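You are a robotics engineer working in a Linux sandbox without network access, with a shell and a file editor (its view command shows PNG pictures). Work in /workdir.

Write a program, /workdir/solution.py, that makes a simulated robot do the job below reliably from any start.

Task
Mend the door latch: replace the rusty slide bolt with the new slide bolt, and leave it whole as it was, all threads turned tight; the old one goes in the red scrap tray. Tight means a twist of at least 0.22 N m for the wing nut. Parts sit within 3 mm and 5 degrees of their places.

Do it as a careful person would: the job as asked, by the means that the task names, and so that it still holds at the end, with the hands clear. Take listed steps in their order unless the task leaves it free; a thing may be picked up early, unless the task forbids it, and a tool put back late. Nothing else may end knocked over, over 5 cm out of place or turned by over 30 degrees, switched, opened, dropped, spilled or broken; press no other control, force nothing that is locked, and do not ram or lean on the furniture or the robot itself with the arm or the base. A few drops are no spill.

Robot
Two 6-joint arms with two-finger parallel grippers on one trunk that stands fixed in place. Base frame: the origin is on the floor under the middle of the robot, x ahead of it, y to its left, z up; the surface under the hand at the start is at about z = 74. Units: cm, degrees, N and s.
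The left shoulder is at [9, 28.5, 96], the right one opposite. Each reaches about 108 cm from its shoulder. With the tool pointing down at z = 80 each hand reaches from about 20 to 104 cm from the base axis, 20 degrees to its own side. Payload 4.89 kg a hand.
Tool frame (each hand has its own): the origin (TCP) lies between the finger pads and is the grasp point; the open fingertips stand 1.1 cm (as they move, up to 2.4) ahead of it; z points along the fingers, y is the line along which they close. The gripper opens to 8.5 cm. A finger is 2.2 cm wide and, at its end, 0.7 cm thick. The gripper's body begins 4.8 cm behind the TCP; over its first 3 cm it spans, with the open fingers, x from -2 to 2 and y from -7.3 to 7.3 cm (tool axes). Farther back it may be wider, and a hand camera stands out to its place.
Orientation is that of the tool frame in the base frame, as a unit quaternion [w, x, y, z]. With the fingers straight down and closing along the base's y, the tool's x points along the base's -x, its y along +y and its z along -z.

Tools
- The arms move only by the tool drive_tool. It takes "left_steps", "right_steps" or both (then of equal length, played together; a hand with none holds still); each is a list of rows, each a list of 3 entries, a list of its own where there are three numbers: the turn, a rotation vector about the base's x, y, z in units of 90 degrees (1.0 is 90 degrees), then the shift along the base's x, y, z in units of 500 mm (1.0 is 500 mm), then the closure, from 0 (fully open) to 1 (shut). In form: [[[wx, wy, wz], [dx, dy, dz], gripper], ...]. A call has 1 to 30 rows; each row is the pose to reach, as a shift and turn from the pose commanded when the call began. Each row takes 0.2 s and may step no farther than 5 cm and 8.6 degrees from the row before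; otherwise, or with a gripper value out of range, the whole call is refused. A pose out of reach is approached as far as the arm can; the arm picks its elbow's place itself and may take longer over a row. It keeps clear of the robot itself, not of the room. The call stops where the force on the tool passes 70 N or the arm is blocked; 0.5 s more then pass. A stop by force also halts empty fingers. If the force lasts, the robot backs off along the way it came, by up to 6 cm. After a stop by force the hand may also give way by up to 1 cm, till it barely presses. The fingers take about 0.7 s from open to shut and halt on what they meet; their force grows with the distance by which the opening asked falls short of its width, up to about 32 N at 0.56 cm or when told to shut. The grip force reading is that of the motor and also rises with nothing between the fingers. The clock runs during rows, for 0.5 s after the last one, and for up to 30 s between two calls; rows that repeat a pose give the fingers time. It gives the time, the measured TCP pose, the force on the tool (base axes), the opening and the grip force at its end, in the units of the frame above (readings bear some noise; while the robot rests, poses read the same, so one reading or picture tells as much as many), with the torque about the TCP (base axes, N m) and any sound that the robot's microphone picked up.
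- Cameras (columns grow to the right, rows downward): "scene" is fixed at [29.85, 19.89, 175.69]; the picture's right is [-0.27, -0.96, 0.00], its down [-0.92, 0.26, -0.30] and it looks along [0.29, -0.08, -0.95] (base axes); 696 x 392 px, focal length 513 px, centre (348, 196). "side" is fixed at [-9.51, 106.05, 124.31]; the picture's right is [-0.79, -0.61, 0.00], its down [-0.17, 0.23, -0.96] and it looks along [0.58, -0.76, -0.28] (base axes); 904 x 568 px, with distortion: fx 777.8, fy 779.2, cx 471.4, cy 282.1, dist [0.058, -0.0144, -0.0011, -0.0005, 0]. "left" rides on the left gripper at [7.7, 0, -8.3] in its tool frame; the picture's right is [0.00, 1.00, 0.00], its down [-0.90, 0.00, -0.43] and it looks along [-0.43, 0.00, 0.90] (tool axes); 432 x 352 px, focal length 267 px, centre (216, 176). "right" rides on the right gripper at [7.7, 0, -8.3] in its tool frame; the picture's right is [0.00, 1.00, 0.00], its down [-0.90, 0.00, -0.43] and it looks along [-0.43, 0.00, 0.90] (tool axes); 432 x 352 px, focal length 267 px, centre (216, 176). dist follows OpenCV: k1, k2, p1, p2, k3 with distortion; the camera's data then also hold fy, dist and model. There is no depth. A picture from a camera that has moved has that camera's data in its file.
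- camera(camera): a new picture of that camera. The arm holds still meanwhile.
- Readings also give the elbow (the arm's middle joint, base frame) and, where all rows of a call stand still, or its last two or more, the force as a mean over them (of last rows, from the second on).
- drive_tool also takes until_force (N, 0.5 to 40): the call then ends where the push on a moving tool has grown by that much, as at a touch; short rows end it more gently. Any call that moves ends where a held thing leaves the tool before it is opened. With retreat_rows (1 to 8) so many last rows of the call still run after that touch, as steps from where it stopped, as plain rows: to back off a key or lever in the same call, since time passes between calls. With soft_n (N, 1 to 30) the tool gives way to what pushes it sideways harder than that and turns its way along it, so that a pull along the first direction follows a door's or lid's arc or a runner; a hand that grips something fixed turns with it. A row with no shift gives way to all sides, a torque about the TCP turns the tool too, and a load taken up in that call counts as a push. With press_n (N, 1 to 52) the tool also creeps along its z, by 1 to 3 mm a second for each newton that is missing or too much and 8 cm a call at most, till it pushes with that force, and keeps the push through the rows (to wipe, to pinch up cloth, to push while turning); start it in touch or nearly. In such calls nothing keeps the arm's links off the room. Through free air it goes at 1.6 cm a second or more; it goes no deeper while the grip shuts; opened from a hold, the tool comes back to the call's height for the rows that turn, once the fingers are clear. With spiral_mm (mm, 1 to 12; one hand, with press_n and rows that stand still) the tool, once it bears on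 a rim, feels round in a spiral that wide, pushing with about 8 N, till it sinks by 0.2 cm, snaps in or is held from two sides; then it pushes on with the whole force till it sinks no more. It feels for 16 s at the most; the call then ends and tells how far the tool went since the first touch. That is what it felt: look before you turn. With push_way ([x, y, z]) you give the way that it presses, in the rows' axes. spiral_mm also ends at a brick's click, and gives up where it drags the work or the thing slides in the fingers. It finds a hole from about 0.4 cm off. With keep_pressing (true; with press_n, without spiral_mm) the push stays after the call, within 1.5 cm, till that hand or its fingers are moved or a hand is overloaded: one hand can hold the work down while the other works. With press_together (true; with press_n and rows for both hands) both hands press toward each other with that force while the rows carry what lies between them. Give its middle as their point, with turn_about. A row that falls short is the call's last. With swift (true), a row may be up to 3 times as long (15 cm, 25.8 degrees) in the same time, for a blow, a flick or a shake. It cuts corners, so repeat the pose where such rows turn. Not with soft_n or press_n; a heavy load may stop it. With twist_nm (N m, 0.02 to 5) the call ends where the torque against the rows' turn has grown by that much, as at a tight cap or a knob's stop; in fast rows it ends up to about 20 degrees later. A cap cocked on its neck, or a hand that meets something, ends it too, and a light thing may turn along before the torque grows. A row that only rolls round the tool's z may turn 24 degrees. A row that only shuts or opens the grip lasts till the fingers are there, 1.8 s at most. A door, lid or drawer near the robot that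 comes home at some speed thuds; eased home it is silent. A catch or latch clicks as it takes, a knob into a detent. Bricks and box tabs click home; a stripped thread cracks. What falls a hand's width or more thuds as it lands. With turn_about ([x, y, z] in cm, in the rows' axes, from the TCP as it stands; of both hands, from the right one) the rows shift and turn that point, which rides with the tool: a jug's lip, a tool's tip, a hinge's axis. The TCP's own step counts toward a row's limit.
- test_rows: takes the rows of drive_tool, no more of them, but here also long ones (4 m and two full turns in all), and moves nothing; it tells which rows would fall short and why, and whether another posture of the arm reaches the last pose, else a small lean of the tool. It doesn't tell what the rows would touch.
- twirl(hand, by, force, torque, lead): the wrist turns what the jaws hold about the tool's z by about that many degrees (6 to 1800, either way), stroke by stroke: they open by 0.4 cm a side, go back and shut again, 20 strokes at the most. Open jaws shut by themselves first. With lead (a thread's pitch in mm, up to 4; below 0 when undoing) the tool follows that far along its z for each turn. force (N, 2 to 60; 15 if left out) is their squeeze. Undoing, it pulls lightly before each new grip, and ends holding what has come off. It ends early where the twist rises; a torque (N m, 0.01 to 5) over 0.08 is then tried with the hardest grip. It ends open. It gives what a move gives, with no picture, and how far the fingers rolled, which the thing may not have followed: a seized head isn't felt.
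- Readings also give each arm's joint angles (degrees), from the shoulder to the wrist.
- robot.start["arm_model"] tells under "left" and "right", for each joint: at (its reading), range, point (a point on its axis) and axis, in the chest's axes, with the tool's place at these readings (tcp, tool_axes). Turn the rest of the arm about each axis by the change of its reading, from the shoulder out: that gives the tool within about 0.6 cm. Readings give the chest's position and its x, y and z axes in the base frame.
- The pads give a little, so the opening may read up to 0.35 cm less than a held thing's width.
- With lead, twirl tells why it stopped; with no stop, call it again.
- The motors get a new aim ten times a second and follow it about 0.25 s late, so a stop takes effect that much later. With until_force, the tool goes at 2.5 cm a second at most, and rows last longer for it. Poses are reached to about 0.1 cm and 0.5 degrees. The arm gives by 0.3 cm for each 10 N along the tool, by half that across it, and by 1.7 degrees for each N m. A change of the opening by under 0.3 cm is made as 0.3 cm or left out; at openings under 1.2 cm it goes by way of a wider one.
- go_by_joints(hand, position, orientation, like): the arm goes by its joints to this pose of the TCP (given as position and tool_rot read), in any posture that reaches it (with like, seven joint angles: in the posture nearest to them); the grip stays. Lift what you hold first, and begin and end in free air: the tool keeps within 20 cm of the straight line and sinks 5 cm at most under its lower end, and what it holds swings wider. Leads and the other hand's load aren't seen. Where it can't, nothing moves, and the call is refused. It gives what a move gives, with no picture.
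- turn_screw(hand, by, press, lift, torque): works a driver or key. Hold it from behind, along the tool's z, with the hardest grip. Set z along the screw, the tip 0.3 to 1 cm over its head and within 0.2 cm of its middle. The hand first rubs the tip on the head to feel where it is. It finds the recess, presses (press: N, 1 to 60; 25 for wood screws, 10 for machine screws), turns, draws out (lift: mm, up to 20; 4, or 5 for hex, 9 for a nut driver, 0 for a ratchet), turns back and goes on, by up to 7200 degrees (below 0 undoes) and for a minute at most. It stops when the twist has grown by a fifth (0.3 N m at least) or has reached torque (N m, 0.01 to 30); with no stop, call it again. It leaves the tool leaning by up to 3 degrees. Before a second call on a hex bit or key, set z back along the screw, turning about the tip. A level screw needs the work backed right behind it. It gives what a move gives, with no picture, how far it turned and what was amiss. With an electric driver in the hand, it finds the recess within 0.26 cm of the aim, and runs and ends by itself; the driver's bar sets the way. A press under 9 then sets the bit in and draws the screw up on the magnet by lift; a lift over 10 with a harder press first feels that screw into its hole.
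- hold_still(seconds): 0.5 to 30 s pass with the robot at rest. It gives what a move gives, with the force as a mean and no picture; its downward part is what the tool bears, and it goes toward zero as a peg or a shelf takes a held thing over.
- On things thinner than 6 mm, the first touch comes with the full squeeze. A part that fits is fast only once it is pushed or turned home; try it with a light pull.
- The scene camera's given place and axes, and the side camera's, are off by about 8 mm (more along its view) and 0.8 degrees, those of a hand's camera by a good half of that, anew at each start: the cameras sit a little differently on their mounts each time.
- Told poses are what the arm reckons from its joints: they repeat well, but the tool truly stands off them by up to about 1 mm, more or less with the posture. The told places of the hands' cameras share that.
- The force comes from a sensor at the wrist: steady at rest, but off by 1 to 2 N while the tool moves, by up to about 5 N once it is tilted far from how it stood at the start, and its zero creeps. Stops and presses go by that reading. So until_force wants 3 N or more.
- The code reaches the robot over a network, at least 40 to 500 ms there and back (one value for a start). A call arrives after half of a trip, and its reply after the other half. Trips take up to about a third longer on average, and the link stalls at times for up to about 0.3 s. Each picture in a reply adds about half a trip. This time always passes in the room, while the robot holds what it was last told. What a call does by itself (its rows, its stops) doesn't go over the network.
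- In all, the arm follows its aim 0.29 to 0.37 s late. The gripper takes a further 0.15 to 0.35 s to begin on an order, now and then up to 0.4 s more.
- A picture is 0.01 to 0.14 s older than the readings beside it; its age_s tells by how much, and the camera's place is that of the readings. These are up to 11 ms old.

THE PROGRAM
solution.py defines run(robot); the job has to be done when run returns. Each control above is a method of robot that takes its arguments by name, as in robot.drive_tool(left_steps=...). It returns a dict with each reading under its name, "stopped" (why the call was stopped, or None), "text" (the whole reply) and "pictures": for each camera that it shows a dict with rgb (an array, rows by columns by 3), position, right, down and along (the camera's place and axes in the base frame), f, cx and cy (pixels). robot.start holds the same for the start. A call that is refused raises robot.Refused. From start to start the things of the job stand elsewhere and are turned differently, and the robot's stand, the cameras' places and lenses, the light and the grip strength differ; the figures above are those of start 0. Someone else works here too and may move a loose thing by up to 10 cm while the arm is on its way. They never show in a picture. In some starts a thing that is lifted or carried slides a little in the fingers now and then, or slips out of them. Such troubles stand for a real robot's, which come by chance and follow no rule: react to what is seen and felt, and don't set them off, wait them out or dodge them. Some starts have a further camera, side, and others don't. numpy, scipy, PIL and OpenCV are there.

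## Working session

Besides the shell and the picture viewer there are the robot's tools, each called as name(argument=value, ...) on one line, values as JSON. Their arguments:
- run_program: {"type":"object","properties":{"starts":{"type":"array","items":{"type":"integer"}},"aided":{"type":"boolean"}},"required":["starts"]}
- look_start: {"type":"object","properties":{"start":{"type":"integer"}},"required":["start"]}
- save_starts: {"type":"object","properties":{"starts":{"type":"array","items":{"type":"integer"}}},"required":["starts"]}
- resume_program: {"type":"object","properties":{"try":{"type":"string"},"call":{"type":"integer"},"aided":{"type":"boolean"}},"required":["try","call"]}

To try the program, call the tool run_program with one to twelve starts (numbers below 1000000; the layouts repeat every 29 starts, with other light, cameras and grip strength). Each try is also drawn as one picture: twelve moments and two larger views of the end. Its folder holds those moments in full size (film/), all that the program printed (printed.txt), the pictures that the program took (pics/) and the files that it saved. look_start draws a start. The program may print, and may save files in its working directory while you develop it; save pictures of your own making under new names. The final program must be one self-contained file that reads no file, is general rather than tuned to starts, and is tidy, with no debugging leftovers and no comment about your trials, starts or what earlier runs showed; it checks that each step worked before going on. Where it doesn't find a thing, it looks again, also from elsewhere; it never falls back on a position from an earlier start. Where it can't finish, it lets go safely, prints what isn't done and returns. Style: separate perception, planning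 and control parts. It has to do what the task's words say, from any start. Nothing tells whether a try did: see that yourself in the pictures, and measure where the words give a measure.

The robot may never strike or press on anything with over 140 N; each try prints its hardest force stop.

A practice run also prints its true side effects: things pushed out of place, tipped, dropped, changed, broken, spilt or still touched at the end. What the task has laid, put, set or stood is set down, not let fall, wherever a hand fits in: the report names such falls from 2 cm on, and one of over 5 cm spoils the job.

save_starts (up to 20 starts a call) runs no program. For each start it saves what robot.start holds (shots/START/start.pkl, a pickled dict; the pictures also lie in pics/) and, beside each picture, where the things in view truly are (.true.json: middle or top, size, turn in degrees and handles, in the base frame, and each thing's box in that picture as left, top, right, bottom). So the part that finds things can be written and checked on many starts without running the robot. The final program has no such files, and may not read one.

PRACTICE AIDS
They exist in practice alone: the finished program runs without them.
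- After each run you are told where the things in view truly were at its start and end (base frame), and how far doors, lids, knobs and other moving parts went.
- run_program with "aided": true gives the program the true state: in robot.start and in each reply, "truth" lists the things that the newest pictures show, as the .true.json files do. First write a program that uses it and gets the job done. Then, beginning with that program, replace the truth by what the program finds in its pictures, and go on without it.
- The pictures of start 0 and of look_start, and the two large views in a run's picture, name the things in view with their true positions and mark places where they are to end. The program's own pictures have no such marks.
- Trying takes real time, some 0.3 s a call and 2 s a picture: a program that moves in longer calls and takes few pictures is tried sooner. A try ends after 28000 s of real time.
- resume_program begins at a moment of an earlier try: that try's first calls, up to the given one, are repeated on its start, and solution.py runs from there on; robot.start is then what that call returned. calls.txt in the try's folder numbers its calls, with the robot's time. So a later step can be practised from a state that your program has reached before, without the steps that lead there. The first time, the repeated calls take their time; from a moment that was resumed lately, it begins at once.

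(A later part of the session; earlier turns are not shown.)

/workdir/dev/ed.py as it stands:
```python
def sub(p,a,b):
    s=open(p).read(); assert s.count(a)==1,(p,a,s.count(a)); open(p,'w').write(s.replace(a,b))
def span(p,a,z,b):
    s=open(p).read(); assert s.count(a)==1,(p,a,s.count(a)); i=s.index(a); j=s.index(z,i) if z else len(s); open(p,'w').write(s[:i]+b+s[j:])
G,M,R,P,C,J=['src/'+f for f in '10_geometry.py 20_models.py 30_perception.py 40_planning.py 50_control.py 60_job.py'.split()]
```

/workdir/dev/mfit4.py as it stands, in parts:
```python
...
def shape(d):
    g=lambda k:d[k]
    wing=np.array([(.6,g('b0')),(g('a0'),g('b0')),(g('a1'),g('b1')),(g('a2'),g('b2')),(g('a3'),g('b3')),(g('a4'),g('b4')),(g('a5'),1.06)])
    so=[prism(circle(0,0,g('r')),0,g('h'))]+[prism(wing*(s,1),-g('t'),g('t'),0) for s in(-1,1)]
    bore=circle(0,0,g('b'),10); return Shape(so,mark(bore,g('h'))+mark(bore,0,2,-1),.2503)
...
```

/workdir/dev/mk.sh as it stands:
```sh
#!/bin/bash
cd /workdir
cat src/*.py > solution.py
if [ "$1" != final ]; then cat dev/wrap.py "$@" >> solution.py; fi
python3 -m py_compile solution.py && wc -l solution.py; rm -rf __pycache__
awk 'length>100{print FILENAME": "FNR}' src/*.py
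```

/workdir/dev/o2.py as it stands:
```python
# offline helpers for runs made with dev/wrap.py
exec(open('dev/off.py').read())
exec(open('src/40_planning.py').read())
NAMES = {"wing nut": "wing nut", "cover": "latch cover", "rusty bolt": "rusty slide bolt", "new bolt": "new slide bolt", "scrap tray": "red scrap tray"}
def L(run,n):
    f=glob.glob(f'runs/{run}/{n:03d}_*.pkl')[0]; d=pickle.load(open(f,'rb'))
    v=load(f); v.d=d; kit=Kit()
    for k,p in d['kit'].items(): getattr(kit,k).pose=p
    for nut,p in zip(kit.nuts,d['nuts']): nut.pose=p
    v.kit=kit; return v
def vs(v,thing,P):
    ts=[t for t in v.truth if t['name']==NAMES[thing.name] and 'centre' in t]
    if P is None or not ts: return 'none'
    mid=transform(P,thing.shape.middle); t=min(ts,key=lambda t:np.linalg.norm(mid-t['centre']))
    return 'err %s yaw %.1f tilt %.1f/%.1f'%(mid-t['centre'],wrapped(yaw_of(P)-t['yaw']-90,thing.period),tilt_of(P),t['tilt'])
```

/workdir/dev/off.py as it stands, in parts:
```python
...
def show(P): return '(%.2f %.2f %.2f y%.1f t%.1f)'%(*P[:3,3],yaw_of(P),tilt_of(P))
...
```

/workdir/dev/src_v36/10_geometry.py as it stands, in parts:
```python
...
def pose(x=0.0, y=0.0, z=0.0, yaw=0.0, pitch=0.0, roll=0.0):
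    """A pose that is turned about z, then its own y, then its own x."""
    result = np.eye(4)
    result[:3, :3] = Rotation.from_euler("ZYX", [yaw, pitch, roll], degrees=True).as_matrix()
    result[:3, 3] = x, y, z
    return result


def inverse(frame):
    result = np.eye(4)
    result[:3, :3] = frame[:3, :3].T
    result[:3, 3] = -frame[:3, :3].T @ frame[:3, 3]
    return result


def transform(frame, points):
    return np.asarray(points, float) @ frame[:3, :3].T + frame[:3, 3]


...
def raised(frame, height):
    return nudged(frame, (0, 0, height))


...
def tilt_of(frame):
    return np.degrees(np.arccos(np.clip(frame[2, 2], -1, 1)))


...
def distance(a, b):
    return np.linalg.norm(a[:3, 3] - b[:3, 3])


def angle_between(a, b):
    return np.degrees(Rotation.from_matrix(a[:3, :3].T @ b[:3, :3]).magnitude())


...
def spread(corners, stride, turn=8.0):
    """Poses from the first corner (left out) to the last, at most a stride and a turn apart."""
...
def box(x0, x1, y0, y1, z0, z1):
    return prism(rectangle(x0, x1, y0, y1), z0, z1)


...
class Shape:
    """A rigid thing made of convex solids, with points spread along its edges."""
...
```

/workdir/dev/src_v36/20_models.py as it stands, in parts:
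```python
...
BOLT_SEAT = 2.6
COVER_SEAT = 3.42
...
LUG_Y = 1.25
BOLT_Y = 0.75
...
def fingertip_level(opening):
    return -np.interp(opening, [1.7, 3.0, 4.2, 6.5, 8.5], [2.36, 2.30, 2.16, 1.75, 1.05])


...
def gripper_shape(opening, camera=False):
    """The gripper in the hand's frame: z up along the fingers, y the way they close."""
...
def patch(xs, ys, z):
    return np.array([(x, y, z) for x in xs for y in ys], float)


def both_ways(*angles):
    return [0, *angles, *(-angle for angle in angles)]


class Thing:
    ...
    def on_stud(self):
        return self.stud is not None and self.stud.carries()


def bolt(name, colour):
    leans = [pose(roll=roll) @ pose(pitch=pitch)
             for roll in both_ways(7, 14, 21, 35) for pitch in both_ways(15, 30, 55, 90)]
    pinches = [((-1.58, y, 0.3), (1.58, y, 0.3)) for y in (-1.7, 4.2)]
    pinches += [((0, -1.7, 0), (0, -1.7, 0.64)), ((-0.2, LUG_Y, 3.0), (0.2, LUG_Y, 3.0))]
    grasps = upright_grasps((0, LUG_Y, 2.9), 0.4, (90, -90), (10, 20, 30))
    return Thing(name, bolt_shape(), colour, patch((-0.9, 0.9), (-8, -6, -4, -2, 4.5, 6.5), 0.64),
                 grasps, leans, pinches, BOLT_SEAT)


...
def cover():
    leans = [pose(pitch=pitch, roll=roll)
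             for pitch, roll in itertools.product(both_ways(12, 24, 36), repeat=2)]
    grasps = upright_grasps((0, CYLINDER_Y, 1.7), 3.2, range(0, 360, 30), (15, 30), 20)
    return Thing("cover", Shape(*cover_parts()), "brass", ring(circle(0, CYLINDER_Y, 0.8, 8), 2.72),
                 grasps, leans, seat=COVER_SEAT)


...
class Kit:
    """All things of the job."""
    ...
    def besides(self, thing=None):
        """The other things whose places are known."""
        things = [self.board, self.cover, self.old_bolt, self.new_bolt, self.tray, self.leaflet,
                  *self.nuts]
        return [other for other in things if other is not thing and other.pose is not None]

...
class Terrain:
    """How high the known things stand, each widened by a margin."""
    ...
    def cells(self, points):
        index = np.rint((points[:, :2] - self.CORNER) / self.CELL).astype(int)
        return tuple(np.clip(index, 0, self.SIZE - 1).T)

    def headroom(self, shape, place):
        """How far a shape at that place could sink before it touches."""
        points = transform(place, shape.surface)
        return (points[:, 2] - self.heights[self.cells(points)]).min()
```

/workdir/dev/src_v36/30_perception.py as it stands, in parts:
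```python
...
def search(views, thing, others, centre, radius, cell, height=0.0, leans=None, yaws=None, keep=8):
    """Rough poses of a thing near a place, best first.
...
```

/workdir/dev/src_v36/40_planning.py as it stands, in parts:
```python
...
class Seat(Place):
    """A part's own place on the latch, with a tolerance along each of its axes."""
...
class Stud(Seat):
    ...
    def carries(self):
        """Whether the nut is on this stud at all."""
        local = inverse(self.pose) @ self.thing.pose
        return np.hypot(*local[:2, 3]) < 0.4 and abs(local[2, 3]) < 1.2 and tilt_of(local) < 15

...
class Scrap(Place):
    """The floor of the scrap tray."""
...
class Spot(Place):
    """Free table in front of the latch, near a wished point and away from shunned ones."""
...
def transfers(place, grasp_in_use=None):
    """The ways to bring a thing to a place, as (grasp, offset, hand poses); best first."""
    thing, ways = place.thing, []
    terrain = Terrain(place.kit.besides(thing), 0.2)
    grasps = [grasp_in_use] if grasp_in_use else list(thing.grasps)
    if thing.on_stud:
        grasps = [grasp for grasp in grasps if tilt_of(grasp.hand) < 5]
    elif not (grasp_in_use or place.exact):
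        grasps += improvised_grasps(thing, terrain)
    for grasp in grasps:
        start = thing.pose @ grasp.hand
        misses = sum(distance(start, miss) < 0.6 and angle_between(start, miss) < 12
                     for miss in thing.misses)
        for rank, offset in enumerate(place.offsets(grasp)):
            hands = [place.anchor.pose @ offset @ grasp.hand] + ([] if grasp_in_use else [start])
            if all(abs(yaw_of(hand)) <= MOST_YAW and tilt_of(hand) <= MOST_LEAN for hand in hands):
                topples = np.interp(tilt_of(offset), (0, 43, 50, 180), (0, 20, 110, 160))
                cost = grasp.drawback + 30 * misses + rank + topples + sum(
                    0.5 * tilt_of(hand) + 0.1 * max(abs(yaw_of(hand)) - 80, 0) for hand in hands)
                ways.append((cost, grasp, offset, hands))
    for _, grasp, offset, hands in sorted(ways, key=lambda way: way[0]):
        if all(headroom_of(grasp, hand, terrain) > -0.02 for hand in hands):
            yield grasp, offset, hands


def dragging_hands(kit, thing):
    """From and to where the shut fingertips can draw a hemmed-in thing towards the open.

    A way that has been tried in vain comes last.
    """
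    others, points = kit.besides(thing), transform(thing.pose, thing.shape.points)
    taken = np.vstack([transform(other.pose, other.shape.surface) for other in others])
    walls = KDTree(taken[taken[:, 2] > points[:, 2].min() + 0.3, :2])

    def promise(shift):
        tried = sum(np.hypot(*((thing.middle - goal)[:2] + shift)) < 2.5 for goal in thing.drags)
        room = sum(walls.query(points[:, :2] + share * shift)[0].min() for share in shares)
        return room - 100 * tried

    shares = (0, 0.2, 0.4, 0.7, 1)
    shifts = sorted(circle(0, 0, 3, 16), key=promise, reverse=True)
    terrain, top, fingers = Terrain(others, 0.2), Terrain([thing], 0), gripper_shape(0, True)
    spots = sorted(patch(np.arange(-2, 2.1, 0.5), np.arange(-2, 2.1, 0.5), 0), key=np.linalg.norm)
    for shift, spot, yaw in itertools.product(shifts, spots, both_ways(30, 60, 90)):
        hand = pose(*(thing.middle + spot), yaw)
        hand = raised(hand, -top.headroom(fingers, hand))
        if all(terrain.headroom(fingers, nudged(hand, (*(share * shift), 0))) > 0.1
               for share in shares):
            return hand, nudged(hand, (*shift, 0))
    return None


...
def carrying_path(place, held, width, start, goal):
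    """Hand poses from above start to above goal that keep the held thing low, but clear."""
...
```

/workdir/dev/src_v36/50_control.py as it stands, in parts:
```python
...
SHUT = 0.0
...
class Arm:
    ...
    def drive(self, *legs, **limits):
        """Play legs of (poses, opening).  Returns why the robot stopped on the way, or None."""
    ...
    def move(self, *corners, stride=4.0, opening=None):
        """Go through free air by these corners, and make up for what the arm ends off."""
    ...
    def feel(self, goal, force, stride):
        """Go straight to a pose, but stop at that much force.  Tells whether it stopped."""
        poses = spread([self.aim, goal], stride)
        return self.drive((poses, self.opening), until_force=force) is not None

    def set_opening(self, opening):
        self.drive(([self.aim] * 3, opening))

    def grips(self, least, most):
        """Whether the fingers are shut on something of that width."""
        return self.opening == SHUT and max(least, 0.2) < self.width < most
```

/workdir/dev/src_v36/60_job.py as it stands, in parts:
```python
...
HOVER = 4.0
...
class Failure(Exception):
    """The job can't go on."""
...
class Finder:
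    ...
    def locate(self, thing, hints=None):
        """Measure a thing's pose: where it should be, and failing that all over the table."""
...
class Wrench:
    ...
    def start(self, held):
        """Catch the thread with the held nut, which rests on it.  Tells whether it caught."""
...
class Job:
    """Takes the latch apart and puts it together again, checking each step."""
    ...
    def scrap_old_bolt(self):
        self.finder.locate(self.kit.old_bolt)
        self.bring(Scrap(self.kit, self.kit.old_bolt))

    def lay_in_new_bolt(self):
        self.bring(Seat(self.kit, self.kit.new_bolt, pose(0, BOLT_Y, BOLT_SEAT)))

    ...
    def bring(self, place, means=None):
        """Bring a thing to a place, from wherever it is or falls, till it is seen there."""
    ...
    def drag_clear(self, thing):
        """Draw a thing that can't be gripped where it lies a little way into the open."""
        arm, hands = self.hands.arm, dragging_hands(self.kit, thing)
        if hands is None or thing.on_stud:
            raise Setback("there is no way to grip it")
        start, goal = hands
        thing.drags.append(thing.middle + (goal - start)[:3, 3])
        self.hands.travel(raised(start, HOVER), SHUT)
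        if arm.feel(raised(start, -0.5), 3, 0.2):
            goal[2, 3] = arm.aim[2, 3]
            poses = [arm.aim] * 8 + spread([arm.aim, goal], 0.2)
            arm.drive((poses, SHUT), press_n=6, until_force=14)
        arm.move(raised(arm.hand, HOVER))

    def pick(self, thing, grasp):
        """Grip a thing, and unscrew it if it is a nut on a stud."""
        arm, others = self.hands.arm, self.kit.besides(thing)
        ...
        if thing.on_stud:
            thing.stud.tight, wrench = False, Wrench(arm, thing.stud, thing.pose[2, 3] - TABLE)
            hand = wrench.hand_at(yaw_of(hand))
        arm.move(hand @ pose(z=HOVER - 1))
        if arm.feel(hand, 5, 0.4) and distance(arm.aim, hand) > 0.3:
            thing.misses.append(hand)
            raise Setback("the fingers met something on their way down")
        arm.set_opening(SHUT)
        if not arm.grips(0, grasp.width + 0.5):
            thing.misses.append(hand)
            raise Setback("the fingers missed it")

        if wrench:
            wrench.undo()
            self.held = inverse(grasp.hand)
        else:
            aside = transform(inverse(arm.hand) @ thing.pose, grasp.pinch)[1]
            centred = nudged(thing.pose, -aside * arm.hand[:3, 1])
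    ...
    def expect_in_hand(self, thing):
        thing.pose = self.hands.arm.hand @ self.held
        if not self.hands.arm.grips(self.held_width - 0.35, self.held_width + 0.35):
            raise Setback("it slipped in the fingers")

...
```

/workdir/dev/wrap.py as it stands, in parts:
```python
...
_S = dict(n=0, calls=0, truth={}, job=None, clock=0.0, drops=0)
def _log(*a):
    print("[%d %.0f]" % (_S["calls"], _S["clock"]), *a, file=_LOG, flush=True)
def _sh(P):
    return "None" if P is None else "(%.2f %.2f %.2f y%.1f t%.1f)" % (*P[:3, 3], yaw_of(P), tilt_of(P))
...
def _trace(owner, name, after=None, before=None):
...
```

View /tmp/a.png

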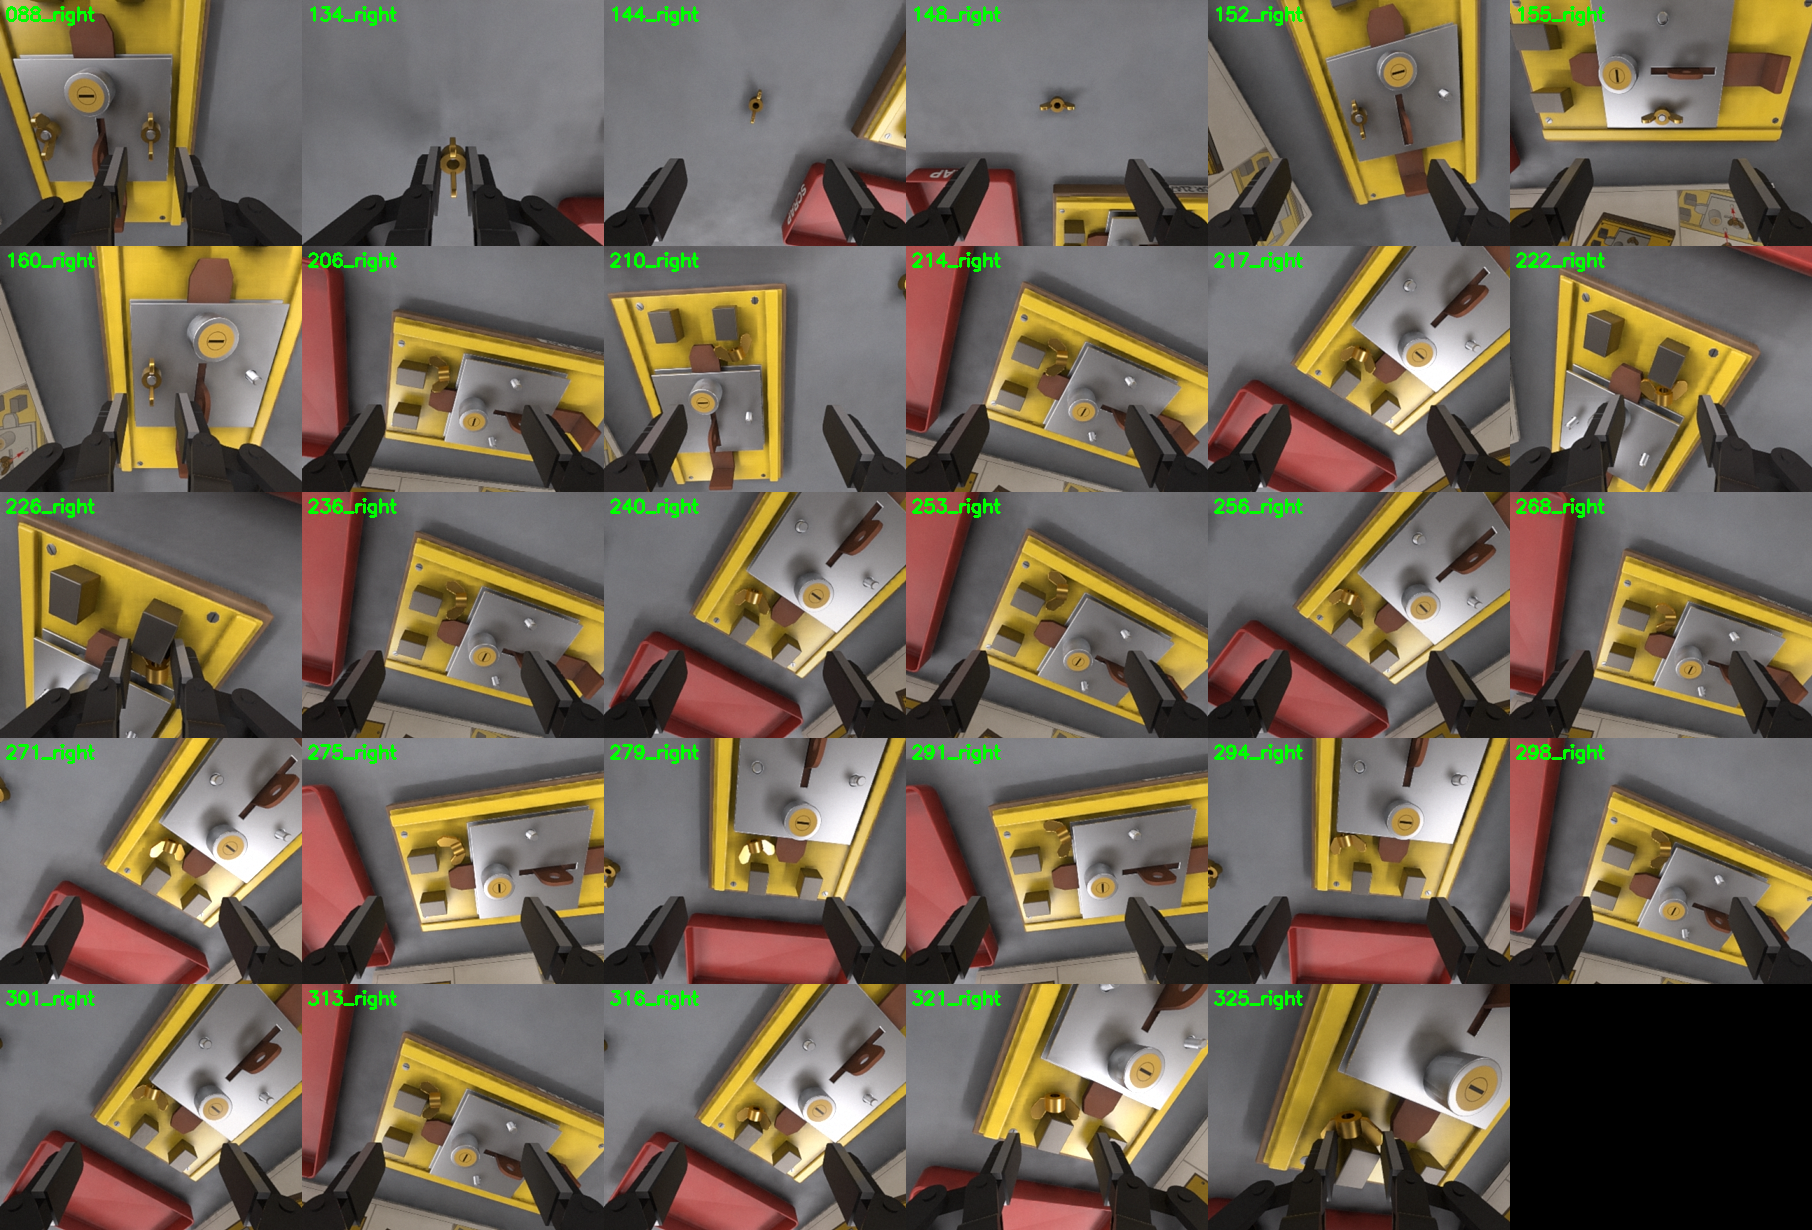

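```bash
cd /workdir && nproc && cat > dev/cov.py <<'E'
exec(open('dev/o2.py').read())
from multiprocessing import Pool
def mk():
    kit=Kit(); kit.board.pose=pose(74.5,0,74); kit.cover.pose=pose(55.5,0,74); kit.nuts[0].pose=pose(52.5,-14,74); kit.nuts[1].pose=pose(59.5,-14,74)
    kit.tray.pose=pose(75.5,-27.5,74); kit.leaflet.pose=pose(88,5,74)
    return kit
def one(seed):
    rng=np.random.default_rng(seed); kit=mk(); b=kit.new_bolt
    T=Terrain(kit.besides(b),0.0); T2=Terrain(kit.besides(b),0.8)
    while True:
        yaw=rng.choice([0,90,180,-90])+rng.normal(0,6) if rng.random()<0.6 else rng.uniform(-180,180)
        P=pose(rng.uniform(55,84),rng.uniform(-22,28),75.58,yaw)@pose(pitch=rng.choice([-90,90]))
        if T.headroom(b.shape,P)>-0.05 and T2.headroom(b.shape,P)<-0.3: break
    b.pose=P; s=Spot(kit,b,(-20,20))
    w=next(transfers(s),None)
    d=None if w else dragging_hands(kit,b)
    return seed,P,w and (w[0].pinch,w[0].width,tilt_of(w[2][1]),tilt_of(w[1]),w[0].drawback),d and transform(inverse(P),d[0][:3,3]+(0,0,fingertip_level(0)))
if __name__=='__main__':
    with Pool(8) as p: res=p.map(one,range(int(sys.argv[1])))
    for seed,P,w,d in res:
        if not w: print(seed,show(P),'lug dir',P[:2,2],'drag',d)
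    print('no grasp',sum(not r[2] for r in res),'of',len(res))
    import collections
    print(collections.Counter((tuple(r[2][0]),round(r[2][3])) for r in res if r[2]))
E
time python3 dev/cov.py 120
```

```text
2
0 (64.00 2.29 75.58 y-178.7 t90.0) lug dir [-1.   -0.02] drag [-0.2  0.   2. ]
9 (64.59 -18.45 75.58 y-90.9 t90.0) lug dir [0.02 1.  ] drag [1.18 0.   2.  ]
10 (73.81 -18.76 75.58 y87.0 t90.0) lug dir [0.05 1.  ] drag [-1.18  0.    2.  ]
20 (83.90 -3.27 75.58 y1.5 t90.0) lug dir [1.   0.03] drag [-0.2  0.   2. ]
24 (64.48 -3.00 75.58 y-2.8 t90.0) lug dir [-1.    0.05] drag [ 0.2 -0.   2. ]
25 (74.55 16.35 75.58 y-80.6 t90.0) lug dir [-0.16  0.99] drag [1.18 0.   2.  ]
28 (80.63 -19.51 75.58 y89.6 t90.0) lug dir [0.01 1.  ] drag [-1.18  0.    2.  ]
30 (67.67 -19.48 75.58 y-88.7 t90.0) lug dir [-0.02  1.  ] drag [1.18 0.   2.  ]
33 (64.60 -6.68 75.58 y-178.8 t90.0) lug dir [-1.   -0.02] drag [-0.2  0.   2. ]
39 (77.17 -18.78 75.58 y86.7 t90.0) lug dir [0.06 1.  ] drag [-1.18  0.    2.  ]
40 (76.48 15.73 75.58 y82.2 t90.0) lug dir [0.14 0.99] drag [-1.18 -0.    2.  ]
42 (77.80 -15.59 75.58 y94.0 t90.0) lug dir [ 0.07 -1.  ] drag [0.9 0.  2. ]
49 (71.52 -18.86 75.58 y-94.3 t90.0) lug dir [0.07 1.  ] drag [ 1.18 -0.    2.  ]
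52 (83.92 -6.15 75.58 y-2.4 t90.0) lug dir [ 1.   -0.04] drag [-0.2  0.   2. ]
56 (70.40 -15.83 75.58 y-84.7 t90.0) lug dir [ 0.09 -1.  ] drag [-1.18 -0.    2.  ]
61 (57.83 -17.34 75.58 y84.4 t90.0) lug dir [-0.1 -1. ] drag [1.18 0.   2.  ]
63 (71.19 15.44 75.58 y93.7 t90.0) lug dir [-0.07  1.  ] drag [-1.18  0.    2.  ]
64 (69.53 -19.80 75.58 y-91.0 t90.0) lug dir [0.02 1.  ] drag [ 0.9 -0.   2. ]
66 (63.57 -18.39 75.58 y96.9 t90.0) lug dir [-0.12  0.99] drag [-1.18  0.    2.  ]
82 (58.71 -16.75 75.58 y-172.5 t90.0) lug dir [-0.99 -0.13] drag [-0.2  0.   2. ]
83 (59.13 -20.11 75.58 y104.9 t90.0) lug dir [ 0.26 -0.97] drag [ 1.18 -0.    2.  ]
88 (64.71 10.79 75.58 y-5.3 t90.0) lug dir [-1.    0.09] drag [0.2 0.  2. ]
90 (63.22 12.68 75.58 y130.2 t90.0) lug dir [-0.65  0.76] drag [-1.58  0.    2.  ]
96 (69.39 15.40 75.58 y97.7 t90.0) lug dir [-0.13  0.99] drag [-1.18  0.    2.  ]
99 (64.95 16.89 75.58 y80.6 t90.0) lug dir [-0.16 -0.99] drag [ 1.18 -0.    2.  ]
100 (64.89 3.24 75.58 y-177.8 t90.0) lug dir [-1.   -0.04] drag [-0.2 -0.   2. ]
113 (61.30 -16.82 75.58 y176.4 t90.0) lug dir [-1.    0.06] drag [-1.58  0.    2.  ]
116 (72.67 -15.63 75.58 y-88.9 t90.0) lug dir [ 0.02 -1.  ] drag [-0.9  0.   2. ]
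no grasp 28 of 120
Counter({((np.float64(0.0), np.float64(-1.7), np.float64(0.32)), 32): 92})
real	0m39.343s
user	1m16.375s
sys	0m0.457s
```

```bash
cd /workdir && cat > /tmp/e1.py <<'E'
exec(open('dev/ed.py').read())
sub(M,'''    pinches = [((-1.58, y, 0.3), (1.58, y, 0.3)) for y in (-1.7, 4.2)]
    pinches += [((0, -1.7, 0), (0, -1.7, 0.64)), ((-0.2, LUG_Y, 3.0), (0.2, LUG_Y, 3.0))]
''','''    pinches = [((-0.2, LUG_Y, 3.0), (0.2, LUG_Y, 3.0))]
    for y in (-1.7, 4.2):
        pinches += [((-1.58, y, 0.3), (1.58, y, 0.3))]
        pinches += [((x, y, 0), (x, y, 0.64)) for x in (0, -1.0, 1.0)]
''')
sub(M,'''        return self.stud is not None and self.stud.carries()
''','''        return self.stud is not None and self.stud.carries()

    def misses_like(self, hand):
        return sum(distance(hand, miss) < 0.6 and angle_between(hand, miss) < 12
                   for miss in self.misses)
''')
sub(P,'''        misses = sum(distance(start, miss) < 0.6 and angle_between(start, miss) < 12
                     for miss in thing.misses)
''','''        misses = thing.misses_like(start)
''')
sub(P,'''def dragging_hands(kit, thing):
''','''def clamps_other(kit, thing, hand, width):
    """Whether fingers that have shut to that width lie against something else than the thing."""
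    fingers = gripper_shape(round(width, 1), True)
    return Terrain(kit.besides(thing), 0.2).headroom(fingers, hand) < -0.5


def pressing_hands(thing):
    """Hand poses in which the ends of the shut fingers bear on a thing; near its middle first."""
    top, fingers, tip = Terrain([thing], 0.2), gripper_shape(0, True), fingertip_level(0)
    ends = Shape([box(-0.7, 0.7, -0.35, 0.35, tip, tip + 0.2)])
    steps = np.arange(-2.5, 2.6, 0.5)
    for spot, yaw in itertools.product(sorted(patch(steps, steps, 0), key=np.linalg.norm),
                                       both_ways(30, 60, 90)):
        hand = pose(*(thing.middle + spot), yaw)
        hand = raised(hand, -top.headroom(ends, hand))
        if top.headroom(fingers, hand) > -0.3 and not thing.misses_like(hand):
            yield hand


def dragging_hands(kit, thing):
''')
span(P,'''    terrain, top, fingers = Terrain(others, 0.2), Terrain([thing], 0), gripper_shape(0, True)
''','''        if all(terrain.headroom(fingers, nudged''','''    terrain, fingers = Terrain(others, 0.2), gripper_shape(0, True)
    for shift, hand in itertools.product(shifts, pressing_hands(thing)):
''')
sub(J,'''        if arm.feel(raised(start, -0.5), 3, 0.2):
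            goal[2, 3] = arm.aim[2, 3]
            poses = [arm.aim] * 8 + spread([arm.aim, goal], 0.2)
            arm.drive((poses, SHUT), press_n=6, until_force=14)
        arm.move(raised(arm.hand, HOVER))
''','''        if arm.feel(raised(start, -0.5), 3, 0.2):
            goal[2, 3] = arm.aim[2, 3]
            poses = [arm.aim] * 8 + spread([arm.aim, goal], 0.2)
            arm.drive((poses, SHUT), press_n=6, until_force=14)
        else:
            thing.misses.append(start)
        arm.move(raised(arm.hand, HOVER))
''')
sub(J,'''        if not arm.grips(0, grasp.width + 0.5):
''','''        astray = arm.width < grasp.width - 0.4 and clamps_other(self.kit, thing, hand, arm.width)
        if astray or not arm.grips(0, grasp.width + 0.5):
''')
E
python3 /tmp/e1.py && sed -i 's/Pool(8)/Pool(2)/' dev/cov.py && time python3 dev/cov.py 120
```

```text
9 (64.59 -18.45 75.58 y-90.9 t90.0) lug dir [0.02 1.  ] drag [1.58 0.01 1.5 ]
10 (73.81 -18.76 75.58 y87.0 t90.0) lug dir [0.05 1.  ] drag [-1.58 -0.03  1.5 ]
20 (83.90 -3.27 75.58 y1.5 t90.0) lug dir [1.   0.03] drag [-1.58  0.01  1.5 ]
28 (80.63 -19.51 75.58 y89.6 t90.0) lug dir [0.01 1.  ] drag [-1.58 -0.    1.5 ]
30 (67.67 -19.48 75.58 y-88.7 t90.0) lug dir [-0.02  1.  ] drag [ 1.58 -0.01  1.5 ]
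39 (77.17 -18.78 75.58 y86.7 t90.0) lug dir [0.06 1.  ] drag [-1.58 -0.03  1.5 ]
49 (71.52 -18.86 75.58 y-94.3 t90.0) lug dir [0.07 1.  ] drag [1.58 0.04 1.5 ]
52 (83.92 -6.15 75.58 y-2.4 t90.0) lug dir [ 1.   -0.04] drag [-1.58 -0.02  1.5 ]
64 (69.53 -19.80 75.58 y-91.0 t90.0) lug dir [0.02 1.  ] drag [ 0.2 -0.   2. ]
100 (64.89 3.24 75.58 y-177.8 t90.0) lug dir [-1.   -0.04] drag [-0.2  -0.02  2.5 ]
no grasp 10 of 120
Counter({((np.float64(0.0), np.float64(-1.7), np.float64(0.32)), 32): 37, ((np.float64(1.0), np.float64(-1.7), np.float64(0.32)), 32): 31, ((np.float64(-1.0), np.float64(-1.7), np.float64(0.32)), 32): 22, ((np.float64(0.0), np.float64(4.2), np.float64(0.32)), 32): 10, ((np.float64(-1.0), np.float64(-1.7), np.float64(0.32)), 42): 3, ((np.float64(-1.0), np.float64(4.2), np.float64(0.32)), 32): 3, ((np.float64(1.0), np.float64(4.2), np.float64(0.32)), 32): 3, ((np.float64(1.0), np.float64(-1.7), np.float64(0.32)), 42): 1})
real	1m37.958s
user	3m9.260s
sys	0m0.436s
```

```bash
cd /workdir && cat > /tmp/e2.py <<'E'
exec(open('dev/ed.py').read())
span(P,'''def pressing_hands(thing):
''','''def dragging_hands(kit, thing):''','''def pressing_hands(thing):
    """Hand poses in which the shut fingertips bear on a thing: squarely, then with their rims."""
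    top, fingers, tip = Terrain([thing], 0.2), gripper_shape(0, True), fingertip_level(0)
    steps = np.arange(-2.5, 2.6, 0.5)
    spots = sorted(patch(steps, steps, 0), key=np.linalg.norm)
    for half in (0.2, 0.8):
        ends = Shape([box(-half, half, -half / 2, half / 2, tip, tip + 0.2)])
        for spot, yaw in itertools.product(spots, both_ways(30, 60, 90)):
            hand = pose(*(thing.middle + spot), yaw)
            hand = raised(hand, -top.headroom(ends, hand))
            if top.headroom(fingers, hand) > -0.2 and not thing.misses_like(hand):
                yield hand


''')
E
python3 /tmp/e2.py && cat > /tmp/c2.py <<'E'
sys_argv=0
exec(open('dev/cov.py').read().split("if __name__")[0])
for s in (9,10,20,28,30,39,49,52,64,100):
    t=time.time(); r=one(s); print(s,show(r[1]),r[3],round(time.time()-t,1))
E
python3 /tmp/c2.py
cat > dev/falls.py <<'E'


# ---- practice only: let bolts and the cover go on their way, again and again ----
_F = dict(rng=None, armed=False)
_carry = Job.carry
def _dropping_carry(self, place, grasp, offset):
    if not _F["armed"]: return _carry(self, place, grasp, offset)
    _F["armed"] = False
    arm, thing, rng = self.hands.arm, place.thing, _F["rng"]
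    goal = place.anchor.pose @ offset @ inverse(self.held)
    path = carrying_path(place, self.held, grasp.width, arm.aim, goal)
    arm.feel(path[0], 14, 0.5)
    poses = spread([arm.aim, *path], 4.0)
    terrain = Terrain(self.kit.besides(thing), 0.0)
    bumpy = np.array([0.03 + (np.ptp(terrain.heights[terrain.cells(transform(p @ self.held, thing.shape.points))]) > 1.0) for p in poses])
    k = int(rng.choice(len(poses), p=bumpy / bumpy.sum()))
    low = rng.uniform(0.5, 1.8)
    before = [raised(p, -low * min(1, (i + 1) / 3)) for i, p in enumerate(poses[:max(k - 1, 1)])]
    after = poses[max(k - 1, 1):] + poses[-1:]
    after = [raised(p, -low * max(0, 1 - i / 5) + 0.3 * min(i, 8)) for i, p in enumerate(after[:8])]
    _log("INJECT", thing.name, k, len(poses), _sh(inverse(self.kit.board.pose) @ poses[k] @ self.held))
    arm.drive((before, SHUT), (after[:1] * int(rng.integers(0, 3)) + after, min(grasp.width + 2.0, 8)))
    arm.move(raised(arm.aim, 3)); arm.set_opening(SHUT)
    self.expect_in_hand(thing)
Job.carry = _dropping_carry
def _cycle(self, there, back, count, both=False):
    for i in range(count):
        for make, arm_it in ((there, True), (back, both)):
            if make is back and i == count - 1: break
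            _F["armed"], t = arm_it, _S["clock"]
            place = make(); place.thing.misses, place.thing.drags = [], []
            self.bring(place)
            _log("RECOVERED" if arm_it else "RESET", place.thing.name, "in %.0f s" % (_S["clock"] - t))
            _F["armed"] = False
def _falls(self):
    kit = self.kit
    _F["rng"] = np.random.default_rng(int(abs(self.hands.robot.start["left_position"][0]) * 1000) + _SEED)
    bolt_seat = lambda b: Seat(kit, b, pose(0, BOLT_Y, BOLT_SEAT))
    self.finder.locate(kit.old_bolt)
    if _N[0]: _cycle(self, lambda: Scrap(kit, kit.old_bolt), lambda: bolt_seat(kit.old_bolt), _N[0])
    else: self.scrap_old_bolt()
    if _N[1]: _cycle(self, lambda: bolt_seat(kit.new_bolt), lambda: Spot(kit, kit.new_bolt, (_F["rng"].uniform(-26, -14), _F["rng"].uniform(14, 26))), _N[1])
    else: self.lay_in_new_bolt()
    if _N[2]: _cycle(self, lambda: Seat(kit, kit.cover, pose(z=COVER_SEAT)), lambda: self.spot(kit.cover), _N[2], True)
    raise Failure("harness done")
_steps = Job.steps
Job.steps = lambda self: _steps(self)[:3] + [("falls", lambda: _falls(self))]
_trace(Job, "drag_clear", lambda r, s, th: "DRAG")
_SEED, _N = 1, (3, 5, 2)
E
dev/mk.sh dev/falls.py; cat dev/tb.py
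```

```text
9 (64.59 -18.45 75.58 y-90.9 t90.0) [ 0.2  -0.01  2.5 ] 1.3
10 (73.81 -18.76 75.58 y87.0 t90.0) [-0.2   0.03  2.5 ] 1.2
20 (83.90 -3.27 75.58 y1.5 t90.0) [-0.2  -0.01  2.5 ] 1.7
28 (80.63 -19.51 75.58 y89.6 t90.0) [-0.2  0.   2.5] 1.2
30 (67.67 -19.48 75.58 y-88.7 t90.0) [0.2  0.01 2.5 ] 1.3
39 (77.17 -18.78 75.58 y86.7 t90.0) [-0.2   0.03  2.5 ] 1.2
49 (71.52 -18.86 75.58 y-94.3 t90.0) [ 0.2  -0.04  2.5 ] 1.2
52 (83.92 -6.15 75.58 y-2.4 t90.0) [-0.2   0.02  2.5 ] 1.6
64 (69.53 -19.80 75.58 y-91.0 t90.0) [ 0.2 -0.   2. ] 1.2
100 (64.89 3.24 75.58 y-177.8 t90.0) [-0.2  -0.02  2.5 ] 1.6
1927 solution.py
import sys,glob,re
tot=0
for d in sorted(glob.glob(f'runs/{sys.argv[1]}_start*')):
    if len(sys.argv)>2 and d.split('start')[1] not in sys.argv[2:]: continue
    print('==',d); on=False; line=''
    for l in open(d+'/log.txt'):
        l=re.sub(r' cpu.*','',l.strip())
        if 'INJECT' in l: on=True; print(line); line=' * '+l[:l.index(']')+1]; continue
        if not on: continue
        m=re.search(r'\] locate wing nut \((\S+) (\S+) (\S+) y(\S+) t(\S+)\) err \[(.*)\]',l)
        if m:
            e=max(abs(float(x)) for x in m[6].split())
            line+=' @(%.0f,%.0f,%.1f t%.0f%s)'%(float(m[1]),float(m[2]),float(m[3])-74,float(m[5]),' E%.1f'%e if e>.25 else '')
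        m=re.search(r'plan Spot wing nut -> \(.(\w+)., .\((.*?)\)., (?:np.float64\()?([\d.]+)\)?, .\((.*?)\)',l)
        if m: line+=' g%s/%s'%(m[3],m[4].split()[-1][:-2])
        if 'DRAG' in l: line+=' DRAG'
        m=re.search(r"(pick|put|drag_clear) raised Setback\('(.*)'\)",l)
        if m: line+=' !'+m[1]+':'+{'the fingers missed it':'MISS','it slipped in the fingers':'SLIP','there is no way to grip it':'NOWAY','it is no longer where it was':'GONE','the fingers met something on their way down':'MET'}.get(m[2],m[2])
        if 'RECOVERED' in l: line+=' OK '+l.split()[-2]; on=False
    print(line)
```

```bash
cd /workdir && cat > /tmp/e2.py <<'E'
exec(open('dev/ed.py').read())
span(P,'''def pressing_hands(thing):
''','''def dragging_hands(kit, thing):''','''def pressing_hands(thing):
    """Hand poses in which the shut fingertips bear on a thing: squarely, then with their rims.

    High points near its middle come first, since it tips least under a push there.
    """
    top, fingers, tip = Terrain([thing], 0.2), gripper_shape(0, True), fingertip_level(0)
    steps = np.arange(-2.5, 2.6, 0.5)
    for half in (0.2, 0.8):
        ends = Shape([box(-half, half, -half / 2, half / 2, tip, tip + 0.2)])
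        hands = [pose(*(thing.middle + spot), yaw)
                 for spot in patch(steps, steps, 0) for yaw in both_ways(30, 60, 90)]
        hands = [raised(hand, -top.headroom(ends, hand)) for hand in hands]
        hands.sort(key=lambda hand: np.hypot(*(hand[:3, 3] - thing.middle)[:2]) - hand[2, 3])
        yield from (hand for hand in hands
                    if top.headroom(fingers, hand) > -0.2 and not thing.misses_like(hand))


''')
E
python3 /tmp/e2.py && python3 /tmp/c2.py; dev/mk.sh dev/falls.py
cat > dev/fb.py <<'E'
import sys,glob,re
for d in sorted(glob.glob(f'runs/{sys.argv[1]}_start*')):
    if len(sys.argv)>2 and d.split('start')[1] not in sys.argv[2:]: continue
    print('==',d); on=False; line=''
    for l in open(d+'/log.txt'):
        l=re.sub(r' cpu.*','',l.strip())
        if 'INJECT' in l:
            if line: print(line)
            on=True; line=' * '+l[:l.index(']')+1]+l.split('INJECT')[1][:6]; continue
        if 'Traceback' in l or 'REFUSED' in l: line+=' '+l[:80]
        if not on: continue
        m=re.search(r'\] locate (?!scrap)\D+ \((\S+) (\S+) (\S+) y(\S+) t(\S+)\)(?: err \[(.*)\] yaw \S+ truetilt (\S+))?',l)
        if m:
            e=max(abs(float(x)) for x in m[6].split()) if m[6] else 0
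            line+=' @(%.0f,%.0f,%.1f t%.0f%s)'%(float(m[1]),float(m[2]),float(m[3])-74,float(m[5]),' E%.1f/t%s'%(e,m[7]) if e>.3 else '')
        m=re.search(r'plan (\w+) .* -> \(.(\w+)., .\((.*?)\)., (?:np.float64\()?([\d.]+)\)?, .\((.*?)\)',l)
        if m: line+=' %s:g%s/%s'%(m[1][:2],m[4],m[5].split()[-1][:-2])
        if 'DRAG' in l: line+=' DRAG'
        m=re.search(r"(pick|put|drag_clear|locate) raised \w+\('(.*)'\)",l)
        if m: line+=' !'+m[1]+':'+{'the fingers missed it':'MISS','it slipped in the fingers':'SLIP','there is no way to grip it':'NOWAY','it is no longer where it was':'GONE','the fingers met something on their way down':'MET'}.get(m[2],m[2][:40])
        if re.search(r'\] put \D+ False',l): line+=' putFalse'
        if 'RECOVERED' in l: line+=' OK '+l.split()[-2]; on=False
    print(line)
E
```

```text
9 (64.59 -18.45 75.58 y-90.9 t90.0) [1.58 0.02 1.  ] 1.3
10 (73.81 -18.76 75.58 y87.0 t90.0) [-1.58 -0.05  1.  ] 1.2
20 (83.90 -3.27 75.58 y1.5 t90.0) [-1.58  0.03  1.  ] 1.7
28 (80.63 -19.51 75.58 y89.6 t90.0) [-1.58 -0.01  1.  ] 1.2
30 (67.67 -19.48 75.58 y-88.7 t90.0) [ 1.58 -0.02  1.  ] 1.2
39 (77.17 -18.78 75.58 y86.7 t90.0) [-1.58 -0.06  1.  ] 1.2
49 (71.52 -18.86 75.58 y-94.3 t90.0) [1.58 0.07 1.  ] 1.3
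52 (83.92 -6.15 75.58 y-2.4 t90.0) [-1.58 -0.04  1.  ] 1.7
64 (69.53 -19.80 75.58 y-91.0 t90.0) [1.58 0.02 1.  ] 1.3
100 (64.89 3.24 75.58 y-177.8 t90.0) [-1.58  0.04  1.  ] 1.7
1930 solution.py
```

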